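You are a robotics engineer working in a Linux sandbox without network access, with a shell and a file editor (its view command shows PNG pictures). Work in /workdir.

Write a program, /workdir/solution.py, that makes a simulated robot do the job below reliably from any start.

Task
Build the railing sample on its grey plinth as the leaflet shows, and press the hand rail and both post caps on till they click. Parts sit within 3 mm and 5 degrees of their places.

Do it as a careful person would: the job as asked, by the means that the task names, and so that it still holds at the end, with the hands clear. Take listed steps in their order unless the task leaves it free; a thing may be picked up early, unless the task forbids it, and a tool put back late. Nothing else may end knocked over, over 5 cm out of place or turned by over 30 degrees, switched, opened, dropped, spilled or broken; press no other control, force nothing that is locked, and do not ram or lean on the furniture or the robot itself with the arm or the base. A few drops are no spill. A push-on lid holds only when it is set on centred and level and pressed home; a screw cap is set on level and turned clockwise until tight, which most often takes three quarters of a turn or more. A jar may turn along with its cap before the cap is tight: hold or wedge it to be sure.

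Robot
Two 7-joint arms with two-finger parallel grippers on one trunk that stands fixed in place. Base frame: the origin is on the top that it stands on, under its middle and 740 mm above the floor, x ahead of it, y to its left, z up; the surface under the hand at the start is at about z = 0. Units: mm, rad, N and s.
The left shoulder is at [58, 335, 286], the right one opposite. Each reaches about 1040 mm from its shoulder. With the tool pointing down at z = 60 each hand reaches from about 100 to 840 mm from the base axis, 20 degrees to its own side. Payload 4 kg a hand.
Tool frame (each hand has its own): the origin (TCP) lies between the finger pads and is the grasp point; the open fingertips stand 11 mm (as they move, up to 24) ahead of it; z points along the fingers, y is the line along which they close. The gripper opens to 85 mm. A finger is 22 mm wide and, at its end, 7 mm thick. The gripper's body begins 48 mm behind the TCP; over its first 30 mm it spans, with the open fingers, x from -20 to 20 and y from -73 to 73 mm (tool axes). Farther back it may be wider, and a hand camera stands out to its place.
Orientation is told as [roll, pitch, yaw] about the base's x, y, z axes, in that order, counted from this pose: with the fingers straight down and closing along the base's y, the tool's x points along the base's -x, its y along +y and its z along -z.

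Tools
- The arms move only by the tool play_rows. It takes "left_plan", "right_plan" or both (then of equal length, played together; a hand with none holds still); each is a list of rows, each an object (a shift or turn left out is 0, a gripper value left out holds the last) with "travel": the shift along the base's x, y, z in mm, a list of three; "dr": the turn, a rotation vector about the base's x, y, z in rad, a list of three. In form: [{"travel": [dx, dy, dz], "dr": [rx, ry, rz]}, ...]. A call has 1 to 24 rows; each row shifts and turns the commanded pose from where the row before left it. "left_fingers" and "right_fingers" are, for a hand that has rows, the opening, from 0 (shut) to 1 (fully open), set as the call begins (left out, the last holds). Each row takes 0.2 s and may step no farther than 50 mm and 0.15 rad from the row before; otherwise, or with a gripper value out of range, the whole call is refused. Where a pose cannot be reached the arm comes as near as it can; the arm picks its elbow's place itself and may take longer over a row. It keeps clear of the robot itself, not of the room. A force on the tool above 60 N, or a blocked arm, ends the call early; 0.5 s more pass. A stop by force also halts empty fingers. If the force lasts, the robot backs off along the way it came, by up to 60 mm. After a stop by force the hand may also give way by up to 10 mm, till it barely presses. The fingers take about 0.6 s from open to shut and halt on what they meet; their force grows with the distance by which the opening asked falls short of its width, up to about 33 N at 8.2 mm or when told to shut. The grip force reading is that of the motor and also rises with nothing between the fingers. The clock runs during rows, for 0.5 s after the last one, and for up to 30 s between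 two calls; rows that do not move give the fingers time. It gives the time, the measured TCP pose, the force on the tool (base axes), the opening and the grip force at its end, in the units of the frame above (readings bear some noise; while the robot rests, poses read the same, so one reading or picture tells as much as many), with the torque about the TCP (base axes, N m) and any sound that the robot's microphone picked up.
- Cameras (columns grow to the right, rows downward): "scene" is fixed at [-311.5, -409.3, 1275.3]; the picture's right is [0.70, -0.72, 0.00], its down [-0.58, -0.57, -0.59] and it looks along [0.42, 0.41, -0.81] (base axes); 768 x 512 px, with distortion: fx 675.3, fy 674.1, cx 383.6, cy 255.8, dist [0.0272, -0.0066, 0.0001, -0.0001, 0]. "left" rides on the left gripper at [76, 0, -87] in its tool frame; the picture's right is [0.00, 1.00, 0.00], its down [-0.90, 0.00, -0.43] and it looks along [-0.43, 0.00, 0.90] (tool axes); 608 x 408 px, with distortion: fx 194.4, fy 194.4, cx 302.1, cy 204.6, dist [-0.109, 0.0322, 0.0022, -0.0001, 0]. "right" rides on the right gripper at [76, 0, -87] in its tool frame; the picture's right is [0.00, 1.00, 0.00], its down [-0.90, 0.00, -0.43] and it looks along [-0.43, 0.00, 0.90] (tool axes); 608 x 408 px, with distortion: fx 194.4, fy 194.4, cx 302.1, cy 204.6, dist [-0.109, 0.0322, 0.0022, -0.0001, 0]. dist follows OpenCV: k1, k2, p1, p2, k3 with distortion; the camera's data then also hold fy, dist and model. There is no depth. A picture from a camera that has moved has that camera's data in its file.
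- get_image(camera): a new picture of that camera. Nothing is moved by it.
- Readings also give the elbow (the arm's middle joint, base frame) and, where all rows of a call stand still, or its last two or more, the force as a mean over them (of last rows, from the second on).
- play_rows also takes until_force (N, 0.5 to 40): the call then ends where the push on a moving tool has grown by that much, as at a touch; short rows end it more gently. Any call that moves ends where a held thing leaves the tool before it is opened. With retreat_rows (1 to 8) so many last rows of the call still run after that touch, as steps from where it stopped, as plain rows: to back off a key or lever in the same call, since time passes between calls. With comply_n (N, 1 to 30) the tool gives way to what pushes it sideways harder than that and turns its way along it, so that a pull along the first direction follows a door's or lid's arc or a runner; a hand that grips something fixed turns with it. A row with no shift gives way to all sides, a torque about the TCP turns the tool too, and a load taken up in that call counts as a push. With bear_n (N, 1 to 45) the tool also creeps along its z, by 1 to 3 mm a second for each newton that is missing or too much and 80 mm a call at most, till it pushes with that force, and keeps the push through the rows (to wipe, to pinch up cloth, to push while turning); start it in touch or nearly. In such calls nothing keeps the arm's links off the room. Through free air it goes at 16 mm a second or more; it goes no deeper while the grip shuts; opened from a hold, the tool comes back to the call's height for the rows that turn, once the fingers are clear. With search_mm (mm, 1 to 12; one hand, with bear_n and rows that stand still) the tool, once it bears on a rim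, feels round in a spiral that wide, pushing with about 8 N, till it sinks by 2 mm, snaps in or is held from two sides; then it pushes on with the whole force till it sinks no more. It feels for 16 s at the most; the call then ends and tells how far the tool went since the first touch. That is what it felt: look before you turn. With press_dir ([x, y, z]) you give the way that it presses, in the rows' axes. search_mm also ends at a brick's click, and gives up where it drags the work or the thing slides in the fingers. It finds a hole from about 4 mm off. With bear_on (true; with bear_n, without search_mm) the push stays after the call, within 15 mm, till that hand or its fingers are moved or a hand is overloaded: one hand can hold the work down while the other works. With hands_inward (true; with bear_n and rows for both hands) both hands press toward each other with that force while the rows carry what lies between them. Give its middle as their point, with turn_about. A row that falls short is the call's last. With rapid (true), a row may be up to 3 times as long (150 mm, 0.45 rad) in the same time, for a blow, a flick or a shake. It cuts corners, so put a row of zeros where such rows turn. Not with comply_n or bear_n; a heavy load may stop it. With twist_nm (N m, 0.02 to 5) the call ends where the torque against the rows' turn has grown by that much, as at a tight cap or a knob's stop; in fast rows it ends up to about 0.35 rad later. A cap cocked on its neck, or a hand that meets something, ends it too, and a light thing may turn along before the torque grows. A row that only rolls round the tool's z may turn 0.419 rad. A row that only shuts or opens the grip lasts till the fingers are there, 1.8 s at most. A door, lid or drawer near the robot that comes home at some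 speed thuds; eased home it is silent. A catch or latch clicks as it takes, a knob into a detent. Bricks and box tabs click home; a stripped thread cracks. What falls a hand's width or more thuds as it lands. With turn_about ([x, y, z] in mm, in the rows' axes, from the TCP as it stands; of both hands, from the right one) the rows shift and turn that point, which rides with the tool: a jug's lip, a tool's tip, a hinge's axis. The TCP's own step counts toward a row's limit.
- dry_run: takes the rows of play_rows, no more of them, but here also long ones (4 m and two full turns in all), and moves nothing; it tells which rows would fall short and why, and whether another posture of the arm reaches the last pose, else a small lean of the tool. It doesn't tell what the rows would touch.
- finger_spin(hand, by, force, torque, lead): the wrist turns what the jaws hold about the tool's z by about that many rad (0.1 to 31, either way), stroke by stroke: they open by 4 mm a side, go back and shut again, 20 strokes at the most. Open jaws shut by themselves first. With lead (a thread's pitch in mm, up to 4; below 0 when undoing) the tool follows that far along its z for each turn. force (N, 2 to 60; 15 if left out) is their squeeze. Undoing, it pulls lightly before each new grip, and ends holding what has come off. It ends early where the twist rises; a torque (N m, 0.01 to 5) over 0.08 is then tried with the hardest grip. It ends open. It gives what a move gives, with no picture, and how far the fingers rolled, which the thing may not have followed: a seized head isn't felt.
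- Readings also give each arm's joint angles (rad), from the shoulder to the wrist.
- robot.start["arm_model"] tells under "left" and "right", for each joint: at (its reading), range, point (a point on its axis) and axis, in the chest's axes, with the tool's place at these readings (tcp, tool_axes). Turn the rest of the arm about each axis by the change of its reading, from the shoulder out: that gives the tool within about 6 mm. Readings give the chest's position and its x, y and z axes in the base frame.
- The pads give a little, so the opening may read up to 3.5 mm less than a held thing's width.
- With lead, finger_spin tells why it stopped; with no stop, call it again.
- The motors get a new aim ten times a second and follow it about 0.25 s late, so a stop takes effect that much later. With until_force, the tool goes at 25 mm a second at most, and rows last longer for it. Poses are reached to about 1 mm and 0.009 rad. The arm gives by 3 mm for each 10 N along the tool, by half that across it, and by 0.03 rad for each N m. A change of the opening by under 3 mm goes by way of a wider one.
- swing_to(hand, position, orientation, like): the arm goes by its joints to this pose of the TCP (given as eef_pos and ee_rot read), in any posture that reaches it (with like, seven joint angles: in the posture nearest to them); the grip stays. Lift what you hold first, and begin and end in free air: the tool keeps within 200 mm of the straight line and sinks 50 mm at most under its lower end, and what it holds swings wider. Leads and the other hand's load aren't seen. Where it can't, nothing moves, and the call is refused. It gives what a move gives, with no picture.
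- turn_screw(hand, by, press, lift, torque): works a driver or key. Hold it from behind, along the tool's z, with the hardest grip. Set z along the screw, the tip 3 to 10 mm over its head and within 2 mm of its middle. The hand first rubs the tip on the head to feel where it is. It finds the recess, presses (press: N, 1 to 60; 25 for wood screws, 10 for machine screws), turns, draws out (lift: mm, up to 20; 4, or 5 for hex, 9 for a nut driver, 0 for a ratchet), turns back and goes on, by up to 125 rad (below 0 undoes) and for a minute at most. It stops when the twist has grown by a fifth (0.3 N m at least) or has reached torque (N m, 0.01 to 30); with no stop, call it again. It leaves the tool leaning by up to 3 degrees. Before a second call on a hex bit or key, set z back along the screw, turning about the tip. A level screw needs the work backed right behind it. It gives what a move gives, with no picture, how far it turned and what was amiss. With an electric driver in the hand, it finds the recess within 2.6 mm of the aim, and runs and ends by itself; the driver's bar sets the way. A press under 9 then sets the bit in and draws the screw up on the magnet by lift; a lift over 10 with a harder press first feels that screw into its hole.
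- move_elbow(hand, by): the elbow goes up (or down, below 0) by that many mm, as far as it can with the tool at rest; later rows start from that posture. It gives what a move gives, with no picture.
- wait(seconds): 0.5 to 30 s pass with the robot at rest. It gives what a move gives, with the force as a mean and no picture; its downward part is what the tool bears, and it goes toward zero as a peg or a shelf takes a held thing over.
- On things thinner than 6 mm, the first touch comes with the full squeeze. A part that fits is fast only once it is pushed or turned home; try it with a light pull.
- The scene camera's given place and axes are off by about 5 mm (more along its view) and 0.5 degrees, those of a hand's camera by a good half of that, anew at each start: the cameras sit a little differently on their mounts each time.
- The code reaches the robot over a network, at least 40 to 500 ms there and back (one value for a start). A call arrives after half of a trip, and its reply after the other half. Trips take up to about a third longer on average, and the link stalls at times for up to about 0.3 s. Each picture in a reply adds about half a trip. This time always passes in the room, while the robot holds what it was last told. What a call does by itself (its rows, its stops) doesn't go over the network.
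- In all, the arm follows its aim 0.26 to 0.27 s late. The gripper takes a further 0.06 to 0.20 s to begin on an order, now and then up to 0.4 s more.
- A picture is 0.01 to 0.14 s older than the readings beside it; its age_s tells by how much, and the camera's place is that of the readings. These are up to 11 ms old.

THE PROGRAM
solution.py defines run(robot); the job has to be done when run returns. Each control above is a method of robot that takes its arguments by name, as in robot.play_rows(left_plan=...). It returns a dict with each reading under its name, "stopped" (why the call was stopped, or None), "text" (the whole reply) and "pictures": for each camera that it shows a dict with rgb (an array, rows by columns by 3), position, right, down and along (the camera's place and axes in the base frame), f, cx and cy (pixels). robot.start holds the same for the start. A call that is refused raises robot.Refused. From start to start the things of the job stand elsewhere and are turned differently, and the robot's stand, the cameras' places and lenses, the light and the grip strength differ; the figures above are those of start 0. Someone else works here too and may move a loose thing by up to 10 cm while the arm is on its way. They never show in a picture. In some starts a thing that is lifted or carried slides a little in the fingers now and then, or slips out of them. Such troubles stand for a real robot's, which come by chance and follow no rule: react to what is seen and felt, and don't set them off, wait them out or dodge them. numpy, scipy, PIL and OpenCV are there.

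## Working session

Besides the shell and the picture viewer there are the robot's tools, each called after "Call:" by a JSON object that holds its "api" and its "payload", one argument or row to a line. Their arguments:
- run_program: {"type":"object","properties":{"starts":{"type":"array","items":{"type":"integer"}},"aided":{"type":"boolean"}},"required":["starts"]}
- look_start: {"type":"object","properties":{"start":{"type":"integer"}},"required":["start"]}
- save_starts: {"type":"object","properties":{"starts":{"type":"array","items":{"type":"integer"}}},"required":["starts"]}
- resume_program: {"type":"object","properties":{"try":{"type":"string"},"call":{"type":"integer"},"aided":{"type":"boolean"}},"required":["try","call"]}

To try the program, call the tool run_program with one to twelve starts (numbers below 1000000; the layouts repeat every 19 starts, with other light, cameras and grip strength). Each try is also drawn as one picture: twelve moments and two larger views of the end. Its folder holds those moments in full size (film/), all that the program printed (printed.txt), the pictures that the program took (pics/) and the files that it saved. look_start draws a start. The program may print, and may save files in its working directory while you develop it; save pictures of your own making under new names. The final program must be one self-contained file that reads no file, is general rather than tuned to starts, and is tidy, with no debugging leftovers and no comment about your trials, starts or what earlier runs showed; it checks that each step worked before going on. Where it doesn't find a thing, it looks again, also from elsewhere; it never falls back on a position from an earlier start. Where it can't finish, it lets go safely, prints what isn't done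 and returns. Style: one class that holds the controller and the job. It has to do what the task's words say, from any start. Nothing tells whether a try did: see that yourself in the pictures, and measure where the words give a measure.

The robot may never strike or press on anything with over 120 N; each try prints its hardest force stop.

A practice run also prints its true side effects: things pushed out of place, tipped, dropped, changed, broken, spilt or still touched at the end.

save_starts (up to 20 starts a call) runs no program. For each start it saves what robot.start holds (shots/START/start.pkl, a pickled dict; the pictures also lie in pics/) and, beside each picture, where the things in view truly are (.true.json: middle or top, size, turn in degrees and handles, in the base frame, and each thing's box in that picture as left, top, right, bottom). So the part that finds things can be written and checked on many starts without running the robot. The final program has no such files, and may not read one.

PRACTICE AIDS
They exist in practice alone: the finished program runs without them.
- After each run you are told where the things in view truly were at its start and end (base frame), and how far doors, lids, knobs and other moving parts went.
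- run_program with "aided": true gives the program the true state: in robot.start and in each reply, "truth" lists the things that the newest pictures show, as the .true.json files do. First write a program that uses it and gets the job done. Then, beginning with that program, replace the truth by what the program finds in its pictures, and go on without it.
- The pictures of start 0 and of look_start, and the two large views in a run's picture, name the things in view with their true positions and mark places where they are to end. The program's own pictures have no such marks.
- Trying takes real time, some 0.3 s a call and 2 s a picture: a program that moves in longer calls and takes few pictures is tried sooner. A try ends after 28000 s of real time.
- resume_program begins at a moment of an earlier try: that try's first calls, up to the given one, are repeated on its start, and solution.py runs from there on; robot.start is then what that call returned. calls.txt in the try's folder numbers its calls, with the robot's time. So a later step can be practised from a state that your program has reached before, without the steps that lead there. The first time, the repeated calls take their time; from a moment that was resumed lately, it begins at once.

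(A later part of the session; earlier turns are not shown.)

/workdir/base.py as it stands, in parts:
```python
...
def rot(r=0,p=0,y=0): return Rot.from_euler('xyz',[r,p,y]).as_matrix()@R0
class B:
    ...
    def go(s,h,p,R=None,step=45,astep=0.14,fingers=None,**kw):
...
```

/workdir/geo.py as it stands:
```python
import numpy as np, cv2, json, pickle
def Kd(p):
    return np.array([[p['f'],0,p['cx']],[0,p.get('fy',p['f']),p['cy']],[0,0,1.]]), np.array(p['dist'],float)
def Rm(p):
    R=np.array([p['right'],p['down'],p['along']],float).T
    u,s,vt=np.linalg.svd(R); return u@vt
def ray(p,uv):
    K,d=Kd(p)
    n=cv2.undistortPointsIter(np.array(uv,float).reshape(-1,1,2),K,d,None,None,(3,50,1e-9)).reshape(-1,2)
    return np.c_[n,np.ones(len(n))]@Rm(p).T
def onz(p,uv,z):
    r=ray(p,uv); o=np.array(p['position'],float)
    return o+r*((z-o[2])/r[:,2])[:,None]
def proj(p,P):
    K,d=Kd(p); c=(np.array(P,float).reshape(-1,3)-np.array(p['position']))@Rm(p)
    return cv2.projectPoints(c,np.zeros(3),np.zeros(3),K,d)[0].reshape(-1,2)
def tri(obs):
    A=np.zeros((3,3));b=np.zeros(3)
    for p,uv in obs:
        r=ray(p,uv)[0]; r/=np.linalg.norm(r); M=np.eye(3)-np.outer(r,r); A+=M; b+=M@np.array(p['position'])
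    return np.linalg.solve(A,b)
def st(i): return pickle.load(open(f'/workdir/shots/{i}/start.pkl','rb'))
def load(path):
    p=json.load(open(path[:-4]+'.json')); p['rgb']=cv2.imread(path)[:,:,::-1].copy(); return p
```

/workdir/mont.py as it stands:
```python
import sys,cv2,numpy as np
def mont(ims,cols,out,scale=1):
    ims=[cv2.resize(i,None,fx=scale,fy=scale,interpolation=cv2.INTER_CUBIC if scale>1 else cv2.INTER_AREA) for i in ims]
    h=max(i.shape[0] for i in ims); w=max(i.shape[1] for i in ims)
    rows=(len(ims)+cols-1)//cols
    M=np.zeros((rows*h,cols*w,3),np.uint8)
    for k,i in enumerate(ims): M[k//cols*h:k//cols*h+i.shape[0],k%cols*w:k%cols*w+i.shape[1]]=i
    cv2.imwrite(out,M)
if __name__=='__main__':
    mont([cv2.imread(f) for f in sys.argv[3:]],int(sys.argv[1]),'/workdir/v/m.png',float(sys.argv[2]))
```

View /workdir/v/m.png

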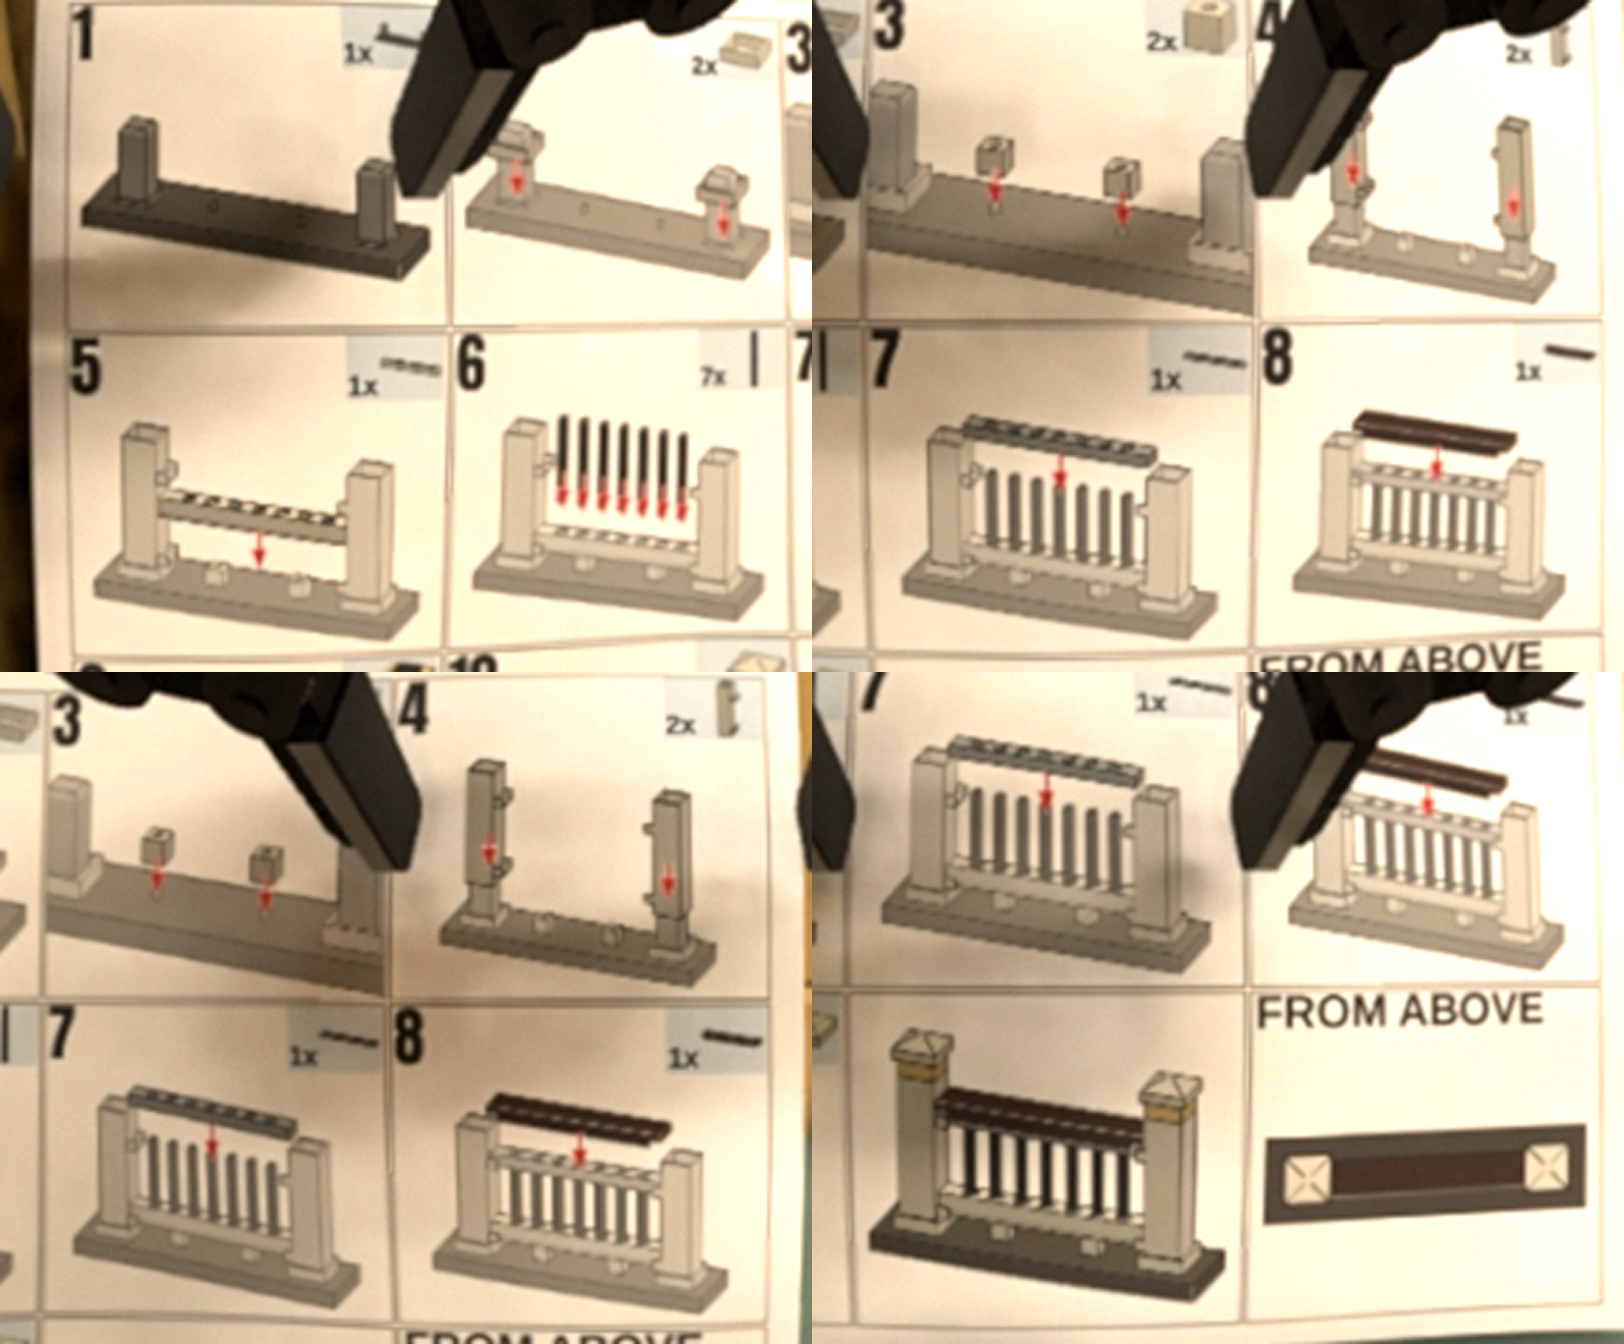

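```bash
cd /workdir; cat > kin0.py <<'E'
from geo import *
from scipy.spatial.transform import Rotation as Rot
np.set_printoptions(precision=3,suppress=True,linewidth=200)
def fkm(m,q):
    R=np.eye(3);t=np.zeros(3);pts=[];ax=[]
    for i in range(7):
        p=np.array(m['point'][i]);a=np.array(m['axis'][i]);a/=np.linalg.norm(a)
        pts.append(R@p+t);ax.append(R@a)
        Ri=Rot.from_rotvec(a*(q[i]-m['at'][i])).as_matrix()
        t=R@(p-Ri@p)+t;R=R@Ri
    return np.array(pts),np.array(ax),R@np.array(m['tcp'])+t,R@np.array(m['tool_axes']).T
for h in('left','right'):
  for i in (0,5):
    m=st(i)['arm_model'][h]
    P,A,p,R=fkm(m,np.zeros(7)); print(h,i); print(np.c_[P,A]);print(p,R.ravel())
m=st(0)['arm_model']['left']
print(fkm(m,[0.098, 0.621, 0.241, 2.466, -2.829, 0.579, -0.264])[2]+[0,0,285.7],[502.0, 352.1, 63.3])
for i in range(19):
    d=st(i); print(i,d['left_joint angles'],d['right_joint angles'],d['left_ee_rot'],d['pictures']['left']['f'],d['pictures']['left']['dist'][:2],d['pictures']['right']['f'],d['pictures']['left']['rgb'].shape,d['pictures']['scene']['rgb'].shape)
E
python3 kin0.py
```

```text
left 0
[[  60.     330.    -128.3      0.       0.      -1.   ]
 [  59.989  335.371    0.      -0.       1.       0.   ]
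 [  60.     341.736  210.381    0.       0.       1.   ]
 [  60.047  335.382  420.789    0.       1.       0.   ]
 [  60.03   328.986  629.22     0.      -0.       1.   ]
 [  60.052  328.881  735.108    0.       1.       0.   ]
 [  60.061  328.659  902.508    0.      -0.       1.   ]]
[  60.119  328.694 1044.608] [-1.  0.  0. -0. -1. -0.  0. -0.  1.]
left 5
[[  60.     330.    -128.3      0.       0.      -1.   ]
 [  60.023  335.376    0.       0.       1.       0.   ]
 [  59.986  341.752  210.42     0.       0.       1.   ]
 [  59.971  335.37   420.789    0.       1.       0.   ]
 [  60.014  329.021  629.207    0.       0.       1.   ]
 [  59.965  328.788  735.2     -0.       1.       0.   ]
 [  59.984  328.641  902.7      0.      -0.       1.   ]]
[  59.989  328.636 1044.7  ] [-1.  0.  0. -0. -1. -0.  0. -0.  1.]
right 0
[[  60.    -330.    -128.3      0.       0.       1.   ]
 [  59.982 -335.326    0.       0.       1.       0.   ]
 [  59.945 -341.755  210.364    0.      -0.      -1.   ]
 [  59.941 -335.355  420.808   -0.       1.       0.   ]
 [  59.943 -328.99   629.251   -0.       0.      -1.   ]
 [  59.924 -328.874  735.171    0.       1.       0.   ]
 [  59.93  -328.635  902.671   -0.       0.      -1.   ]]
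[  59.946 -328.614 1044.671] [-1. -0.  0.  0. -1. -0.  0. -0.  1.]
right 5
[[  60.    -330.    -128.3      0.       0.       1.   ]
 [  60.031 -335.349    0.       0.       1.       0.   ]
 [  59.934 -341.751  210.381   -0.      -0.      -1.   ]
 [  59.999 -335.365  420.751    0.       1.       0.   ]
 [  59.924 -328.958  629.138    0.       0.      -1.   ]
 [  59.98  -328.822  735.099    0.       1.       0.   ]
 [  60.001 -328.642  902.5      0.       0.      -1.   ]]
[  59.986 -328.627 1044.6  ] [-1. -0. -0.  0. -1. -0. -0. -0.  1.]
[502.615 351.433  63.392] [502.0, 352.1, 63.3]
0 [-0.421, 0.38, 0.398, 1.388, -0.147, 1.403, -2.325] [0.881, 0.389, 0.066, 1.185, -0.026, 1.569, 2.321] [0.0, 0.0, 0.0] 194.4 [-0.109  0.032] 194.4 (408, 608, 3) (512, 768, 3)
1 [-0.284, 0.145, -0.67, 1.559, 0.091, 1.47, 2.752] [-0.009, 0.365, -0.672, 1.534, 0.23, 1.323, 2.456] [0.0, 0.0, 0.002] 194.4 [-0.109  0.032] 194.4 (408, 608, 3) (512, 768, 3)
2 [-0.065, 0.363, -0.74, 1.518, 0.248, 1.354, 2.445] [-0.152, 0.319, -0.784, 1.513, 0.227, 1.401, 2.498] [0.0, 0.0, 0.0] 194.4 [-0.109  0.032] 194.4 (408, 608, 3) (512, 768, 3)
3 [0.103, 0.391, -0.588, 1.485, 0.22, 1.333, 2.433] [-0.52, 0.595, -1.185, 1.555, 0.559, 1.37, 2.424] [0.0, 0.0, 0.0] 194.4 [-0.109  0.032] 194.4 (408, 608, 3) (512, 768, 3)
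4 [-0.826, 0.625, -1.429, 1.702, 0.63, 1.381, 2.433] [0.106, 0.403, -0.585, 1.518, 0.229, 1.288, 2.424] [0.0, -0.002, 0.002] 194.4 [-0.109  0.032] 194.4 (408, 608, 3) (512, 768, 3)
5 [0.318, 0.415, -0.38, 1.379, 0.154, 1.377, 2.442] [0.358, 0.365, 0.942, 1.581, -0.3, 1.349, -2.52] [0.0, 0.0, 0.002] 194.4 [-0.109  0.032] 194.4 (408, 608, 3) (512, 768, 3)
6 [-0.168, 0.45, 0.565, 1.407, -0.241, 1.353, -2.402] [0.855, 0.414, -0.009, 1.194, 0.003, 1.532, 2.279] [0.0, 0.0, 0.0] 194.4 [-0.109  0.032] 194.4 (408, 608, 3) (512, 768, 3)
7 [0.215, 0.63, -0.572, 1.021, 0.325, 1.571, 2.445] [-0.737, 0.564, -1.388, 1.531, 0.555, 1.506, 2.484] [0.0, 0.0, 0.002] 194.4 [-0.109  0.032] 194.4 (408, 608, 3) (512, 768, 3)
8 [-0.569, 0.312, -0.862, 1.574, 0.244, 1.367, 2.822] [0.719, 0.281, -0.035, 1.4, 0.01, 1.461, 2.388] [0.004, 0.0, 0.0] 194.4 [-0.109  0.032] 194.4 (408, 608, 3) (512, 768, 3)
9 [-1.0, 0.449, -1.468, 1.539, 0.447, 1.555, 2.679] [0.799, 0.337, 0.01, 1.34, -0.003, 1.464, 2.351] [0.0, 0.0, 0.0] 194.4 [-0.109  0.032] 194.4 (408, 608, 3) (512, 768, 3)
10 [-0.709, 0.534, -1.377, 1.431, 0.522, 1.593, 2.515] [-0.188, 0.295, -0.801, 1.482, 0.211, 1.454, 2.525] [0.0, -0.002, 0.002] 194.4 [-0.109  0.032] 194.4 (408, 608, 3) (512, 768, 3)
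11 [0.194, 0.543, -0.822, 1.114, 0.389, 1.632, 2.229] [0.658, 0.475, 1.108, 1.614, -0.435, 1.325, -2.627] [-0.002, 0.0, 0.002] 194.4 [-0.109  0.032] 194.4 (408, 608, 3) (512, 768, 3)
12 [0.386, 0.199, 0.988, 1.534, -0.166, 1.499, -2.536] [0.836, 0.431, -0.01, 1.445, 0.005, 1.267, 2.295] [0.0, 0.0, 0.0] 194.4 [-0.109  0.032] 194.4 (408, 608, 3) (512, 768, 3)
13 [-0.024, 0.412, 0.628, 1.48, -0.244, 1.33, -2.47] [0.864, 0.438, 0.003, 1.372, -0.002, 1.332, 2.281] [0.0, 0.0, 0.0] 194.4 [-0.109  0.032] 194.4 (408, 608, 3) (512, 768, 3)
14 [0.557, 0.483, 1.068, 1.457, -0.422, 1.447, -2.628] [0.26, 0.389, -0.429, 1.368, 0.161, 1.417, 2.456] [0.0, 0.0, 0.0] 194.4 [-0.109  0.032] 194.4 (408, 608, 3) (512, 768, 3)
15 [-0.248, 0.152, -0.623, 1.651, 0.091, 1.367, 2.754] [0.504, 0.229, -0.236, 1.51, 0.054, 1.41, 2.398] [0.0, 0.0, 0.0] 194.4 [-0.109  0.032] 194.4 (408, 608, 3) (512, 768, 3)
16 [0.689, 0.517, -0.01, 0.976, 0.005, 1.649, 2.443] [-1.005, 0.436, 0.211, 1.464, -0.094, 1.251, -1.915] [0.0, 0.0, 0.0] 194.4 [-0.109  0.032] 194.4 (408, 608, 3) (512, 768, 3)
17 [-0.127, 0.129, 0.435, 1.674, -0.056, 1.351, -2.571] [0.88, 0.387, 0.066, 1.187, -0.024, 1.567, 2.323] [0.0, 0.0, 0.0] 194.4 [-0.109  0.032] 194.4 (408, 608, 3) (512, 768, 3)
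18 [0.12, 0.365, -0.532, 1.496, 0.188, 1.332, 2.471] [-0.73, 0.716, -1.484, 1.651, 0.719, 1.452, 2.314] [0.0, 0.0, 0.002] 194.4 [-0.109  0.032] 194.4 (408, 608, 3) (512, 768, 3)
```

```bash
cd /workdir; python3 -c "
from geo import *
np.set_printoptions(precision=1,suppress=True)
d=st(3); s=d['pictures']['scene']
print('caps',onz(s,[(300,283),(229,327)],15))
print('stubs',onz(s,[(328,193),(430,273)],90))
print('hand',onz(s,[(214,172),(310,158)],15))
"
cat > ex.py <<'E'
import sys; sys.path.insert(0,'/workdir')
from base import *
def run(robot):
    b=B(robot)
    def tour(h,name,p,top,yaws,dz=35,tilt=0):
        y0=None
        for y in yaws:
            R=rot(0,tilt,y)
            cur=b.cmd[h]
            b.go(h,[cur[0][0],cur[0][1],max(cur[0][2],top+dz+40)])
            if y0 is None:
                b.go(h,[cur[0][0],cur[0][1],260]); b.go(h,[p[0],p[1],260],R)
            y0=y
            q=np.array([p[0],p[1],top])-R[:,2]*dz-R[:,0]*15
            b.go(h,q+[0,0,40],R)
            b.go(h,q,R); o=b.r.get_image(camera=h); print(name,y,b.last[h+'_joint angles'],np.array(b.last[h+'_eef_pos'])-q)
    tour('left','light',(253,-2),41,[0,1.5,3.0],30)
    tour('left','skirt',(204,81),18,[3.0,1.5,0],40)
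    tour('left','stub',(352,262),95,[0.5,1.6,3.0],25)
    tour('left','pin',(352,165),30,[3.0,1.6,0.2],75)
    tour('left','rail',(403,370),27,[0.6,1.6,3.0],30)
    tour('left','rail2',(406,450),27,[3.0,1.6,0.6],30)
    b.go('left',[400,400,300])
    tour('right','sleeve',(522,-61),190,[0,-1.2,-2.4,-3.6,-4.7],25)
    tour('right','rack',(326,-288),134,[-4.7,-3.1,-1.6,-.2],25)
    print(b.last['truth'])
E
cp ex.py solution.py
```

```text
caps [[212.2 181.9  15. ]
 [ 41.1 199.8  15. ]]
stubs [[386.5 282.8  90. ]
 [396.7 -25.1  90. ]]
hand [[261.2 591.   15. ]
 [468.4 461.8  15. ]]
```

```bash
cd /workdir; sed -i "s/(352,262),95/(386,280),95/; s/tour('left','pin',(352,165),30,\[3.0,1.6,0.2\],75)/tour('left','pin',(390,180),30,[3.0,1.6,0.2],90)/; s/tour('left','rail',(403,370),27,\[0.6,1.6,3.0\],30)/tour('left','cap',(212,182),20,[0.2,1.6,3.0],35);tour('left','block',(221,246),24,[3.0,1.6],40);tour('left','rail',(370,385),27,[0.6,1.6,3.0],75)/; s/(406,450),27,\[3.0,1.6,0.6\],30/(360,490),27,[3.0,1.6,0.6],40/" ex.py; cp ex.py solution.py
```

```text
(no output)
```

Call:
{"api": "run_program", "payload": {
  "starts": [3],
  "aided": true
}}

```text
start 3: the program ran to its end; ended at 234 s after 149 calls; force stops 0; side effects: none; picture: runs/003_start3/film.png
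truly, at the start (base frame, mm): post skirt middle [204.0, 81.0, 9.0], turned 168.0 degrees; post sleeve middle [522.0, -61.0, 95.0], turned -23.0 degrees; foot block middle [127.0, 107.0, 12.0], turned 95.0 degrees; amber post light middle [254.0, -171.0, 21.0], turned -118.0 degrees; post skirt middle [144.0, -85.0, 9.0], turned -163.0 degrees; post sleeve middle [616.0, -198.0, 95.0], turned -4.0 degrees; foot block middle [221.0, 246.0, 12.0], turned 97.0 degrees; amber post light middle [253.0, -2.0, 21.0], turned 163.0 degrees; thick bottom rail middle [403.0, 360.0, 14.0], turned 5.0 degrees; silver top rail middle [406.0, 419.0, 9.0], turned 1.0 degrees; black baluster middle [255.0, -275.0, 71.0], turned -100.0 degrees; black baluster middle [290.0, -282.0, 71.0], turned -100.0 degrees; black baluster middle [326.0, -288.0, 71.0], turned -100.0 degrees; black baluster middle [361.0, -294.0, 71.0], turned -100.0 degrees; black baluster middle [396.0, -301.0, 71.0], turned -100.0 degrees; black baluster middle [432.0, -307.0, 71.0], turned -100.0 degrees
truly, at the end (base frame, mm): post skirt middle [204.0, 81.0, 9.0], turned 168.0 degrees; post sleeve middle [522.0, -61.0, 95.0], turned -23.0 degrees; foot block middle [127.0, 107.0, 12.0], turned 95.0 degrees; amber post light middle [254.0, -171.0, 21.0], turned -118.0 degrees; post skirt middle [144.0, -85.0, 9.0], turned -163.0 degrees; post sleeve middle [616.0, -198.0, 95.0], turned -4.0 degrees; foot block middle [221.0, 246.0, 12.0], turned 97.0 degrees; amber post light middle [253.0, -2.0, 21.0], turned 163.0 degrees; thick bottom rail middle [403.0, 360.0, 14.0], turned 5.0 degrees; silver top rail middle [406.0, 419.0, 9.0], turned 1.0 degrees; black baluster middle [255.0, -275.0, 71.0],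 turned -100.0 degrees; black baluster middle [290.0, -282.0, 71.0], turned -100.0 degrees; black baluster middle [326.0, -288.0, 71.0], turned -100.0 degrees; black baluster middle [361.0, -294.0, 71.0], turned -100.0 degrees; black baluster middle [396.0, -301.0, 71.0], turned -100.0 degrees; black baluster middle [432.0, -307.0, 71.0], turned -100.0 degrees
.2  -0.9 ]
rack -3.1 [0.251, 0.11, 0.11, 2.307, -0.017, 0.731, -0.086] [-0.31 -2.08 -0.1 ]
rack -1.6 [0.157, 0.134, 0.07, 2.276, -0.009, 0.73, 1.456] [-0.06 -1.61  0.  ]
rack -0.2 [0.093, 0.173, -0.049, 2.231, 0.017, 0.738, 2.787] [-0.3  -0.92 -0.7 ]
[{'name': 'post skirt', 'centre': [204.0, 81.0, 9.0], 'size': [56.0, 56.0, 18.0], 'yaw': 168.0, 'tilt': 0, 'foot_top_z': [0.0, 18.0]}, {'name': 'post sleeve', 'centre': [522.0, -61.0, 95.0], 'size': [58.0, 44.0, 190.0], 'yaw': -23.0, 'tilt': 0, 'foot_top_z': [0.0, 190.0]}, {'name': 'foot block', 'centre': [127.0, 107.0, 12.0], 'size': [22.0, 22.0, 24.0], 'yaw': 95.0, 'tilt': 0, 'foot_top_z': [0.0, 24.0]}, {'name': 'amber post light', 'centre': [254.0, -171.0, 21.0], 'size': [44.0, 44.0, 41.0], 'yaw': -118.0, 'tilt': 0, 'foot_top_z': [0.0, 41.0]}, {'name': 'post skirt', 'centre': [144.0, -85.0, 9.0], 'size': [56.0, 56.0, 18.0], 'yaw': -163.0, 'tilt': 0, 'foot_top_z': [0.0, 18.0]}, {'name': 'post sleeve', 'centre': [616.0, -198.0, 95.0], 'size': [58.0, 44.0, 190.0], 'yaw': -4.0, 'tilt': 0, 'foot_top_z': [0.0, 190.0]}, {'name': 'foot block', 'centre': [221.0, 246.0, 12.0], 'size': [22.0, 22.0, 24.0], 'yaw': 97.0, 'tilt': 0, 'foot_top_z': [0.0, 24.0]}, {'name': 'amber post light', 'centre': [253.0, -2.0, 21.0], 'size': [44.0, 44.0, 41.0], 'yaw': 163.0, 'tilt': 0, 'foot_top_z': [0.0, 41.0]}, {'name': 'thick bottom rail', 'centre': [403.0, 360.0, 14.0], 'size': [254.0, 28.0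, 27.0], 'yaw': 5.0, 'tilt': 0, 'foot_top_z': [0.0, 27.0]}, {'name': 'silver top rail', 'centre': [406.0, 419.0, 9.0], 'size': [254.0, 28.0, 18.0], 'yaw': 1.0, 'tilt': 0, 'foot_top_z': [0.0, 18.0]}, {'name': 'black baluster', 'centre': [255.0, -275.0, 71.0], 'size': [14.0, 14.0, 126.0], 'yaw': -100.0, 'tilt': 0, 'foot_top_z': [8.0, 134.0]}, {'name': 'black baluster', 'centre': [290.0, -282.0, 71.0], 'size': [14.0, 14.0, 126.0], 'yaw': -100.0, 'tilt': 0, 'foot_top_z': [8.0, 134.0]}, {'name': 'black baluster', 'centre': [326.0, -288.0, 71.0], 'size': [14.0, 14.0, 126.0], 'yaw': -100.0, 'tilt': 0, 'foot_top_z': [8.0, 134.0]}, {'name': 'black baluster', 'centre': [361.0, -294.0, 71.0], 'size': [14.0, 14.0, 126.0], 'yaw': -100.0, 'tilt': 0, 'foot_top_z': [8.0, 134.0]}, {'name': 'black baluster', 'centre': [396.0, -301.0, 71.0], 'size': [14.0, 14.0, 126.0], 'yaw': -100.0, 'tilt': 0, 'foot_top_z': [8.0, 134.0]}, {'name': 'black baluster', 'centre': [432.0, -307.0, 71.0], 'size': [14.0, 14.0, 126.0], 'yaw': -100.0, 'tilt': 0, 'foot_top_z': [8.0, 134.0]}]
```

```bash
cd /workdir; head -30 runs/003_start3/printed.txt | cut -c1-110; ls runs/003_start3/pics/*.png | xargs -n1 basename | tr '\n' ' '; python3 -c "
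import cv2,glob
from mont import mont
f=sorted(glob.glob('runs/003_start3/pics/*.png'))[3:]
mont([cv2.imread(x)[0:330,100:510] for x in f[:12]],3,'v/m.png',1.25)
mont([cv2.imread(x)[0:330,100:510] for x in f[12:23]],3,'v/m2.png',1.25)
mont([cv2.imread(x)[0:330,100:510] for x in f[23:]],3,'v/m3.png',1.25)
"
```

```text
light 0 [0.642, 0.62, -0.522, 1.995, 0.494, 0.654, 1.658] [-0.2 -0.5  1.7]
light 1.5 [0.922, 0.532, -0.134, 2.075, 0.14, 0.546, 0.487] [ 0.04  0.54 -0.6 ]
light 3.0 [1.23, 0.529, 0.222, 2.072, -0.209, 0.562, -0.719] [1.25 0.38 1.1 ]
skirt 3.0 [1.215, 0.443, 0.175, 2.381, -0.229, 0.335, -0.698] [ 1.45 -0.12  0.3 ]
skirt 1.5 [0.929, 0.442, -0.106, 2.388, 0.148, 0.321, 0.475] [-0.56  1.24  0.2 ]
skirt 0 [0.665, 0.513, -0.443, 2.316, 0.553, 0.414, 1.571] [-0.6 -0.3 -0.4]
stub 0.5 [-0.134, 0.389, -0.323, 2.105, 0.194, 0.679, 2.321] [0.74 1.41 2.  ]
stub 1.6 [0.033, 0.342, -0.093, 2.164, 0.058, 0.642, 1.374] [-2.16  0.11  0.4 ]
stub 3.0 [0.251, 0.319, 0.133, 2.196, -0.07, 0.634, 0.07] [1.65 0.88 1.1 ]
pin 3.0 [0.476, 0.384, 0.056, 2.096, -0.035, 0.665, -0.258] [ 1.85 -0.52 -1.7 ]
pin 1.6 [0.206, 0.407, -0.239, 2.066, 0.15, 0.686, 1.0] [ 0.54 -1.59  0.1 ]
pin 0.2 [0.007, 0.49, -0.539, 1.993, 0.363, 0.754, 2.18] [ 2.4  -1.68  0.9 ]
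cap 0.2 [0.028, 0.607, -0.939, 2.527, 1.157, 0.525, 0.969] [ 1.4  -1.08  0.8 ]
cap 1.6 [-0.154, 0.445, -1.121, 2.531, 0.819, 0.56, -0.119] [ 1.24 -1.39 39.7 ]
cap 3.0 [-0.168, 0.777, -1.508, 2.531, 1.079, 0.915, -2.023] [ 1.85 -1.02 38.6 ]
block 3.0 [-0.641, 0.822, -1.909, 2.529, 0.86, 1.14, -1.717] [ 1.85  0.88 76.3 ]
block 1.6 [-0.4, 1.271, -2.201, 2.515, 0.881, 1.66, -0.702] [ 2.34 -1.29 75.  ]
STOP stopped in row 5 (left hand): the arm was blocked (forearm on something outside); the commanded pose is n
STOP stopped in row 3 (left hand): the arm was blocked (forearm on something outside); the commanded pose is n
STOP stopped in row 2 (left hand): the arm was blocked (forearm on something outside); the commanded pose is n
rail 0.6 [-0.812, 0.981, -2.293, 1.943, 0.731, 1.92, 0.628] [-76.48 -87.07 214.  ]
STOP stopped in row 2 (left hand): the arm was blocked (forearm on something outside); the commanded pose is n
STOP stopped in row 2 (left hand): the arm was blocked (forearm on something outside); the commanded pose is n
rail 1.6 [-0.819, 0.977, -2.26, 1.953, 0.742, 1.883, 0.646] [-60.06 -97.39 206.2 ]
STOP stopped in row 2 (left hand): the arm was blocked (forearm on something outside); the commanded pose is n
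STOP stopped in row 2 (left hand): the arm was blocked (forearm on something outside); the commanded pose is n
rail 3.0 [-0.848, 0.953, -2.215, 1.972, 0.744, 1.827, 0.618] [-44.45 -85.52 196.9 ]
STOP stopped in row 1 (left hand): the arm was blocked (upper arm on something outside); the commanded pose is
STOP stopped in row 2 (left hand): the arm was blocked (upper arm on something outside); the commanded pose is
STOP stopped in row 3 (left hand): the arm was blocked (upper arm on something outside); the commanded pose is
000_left.png 000_right.png 000_scene.png 007_left.png 012_left.png 017_left.png 024_left.png 029_left.png 034_left.png 041_left.png 046_left.png 052_left.png 059_left.png 064_left.png 069_left.png 076_left.png 082_left.png 087_left.png 094_left.png 099_left.png 106_left.png 110_left.png 115_left.png 122_left.png 127_left.png 131_left.png 140_right.png 144_right.png 149_right.png 153_right.png 158_right.png 164_right.png 169_right.png 173_right.png 178_right.png 
```

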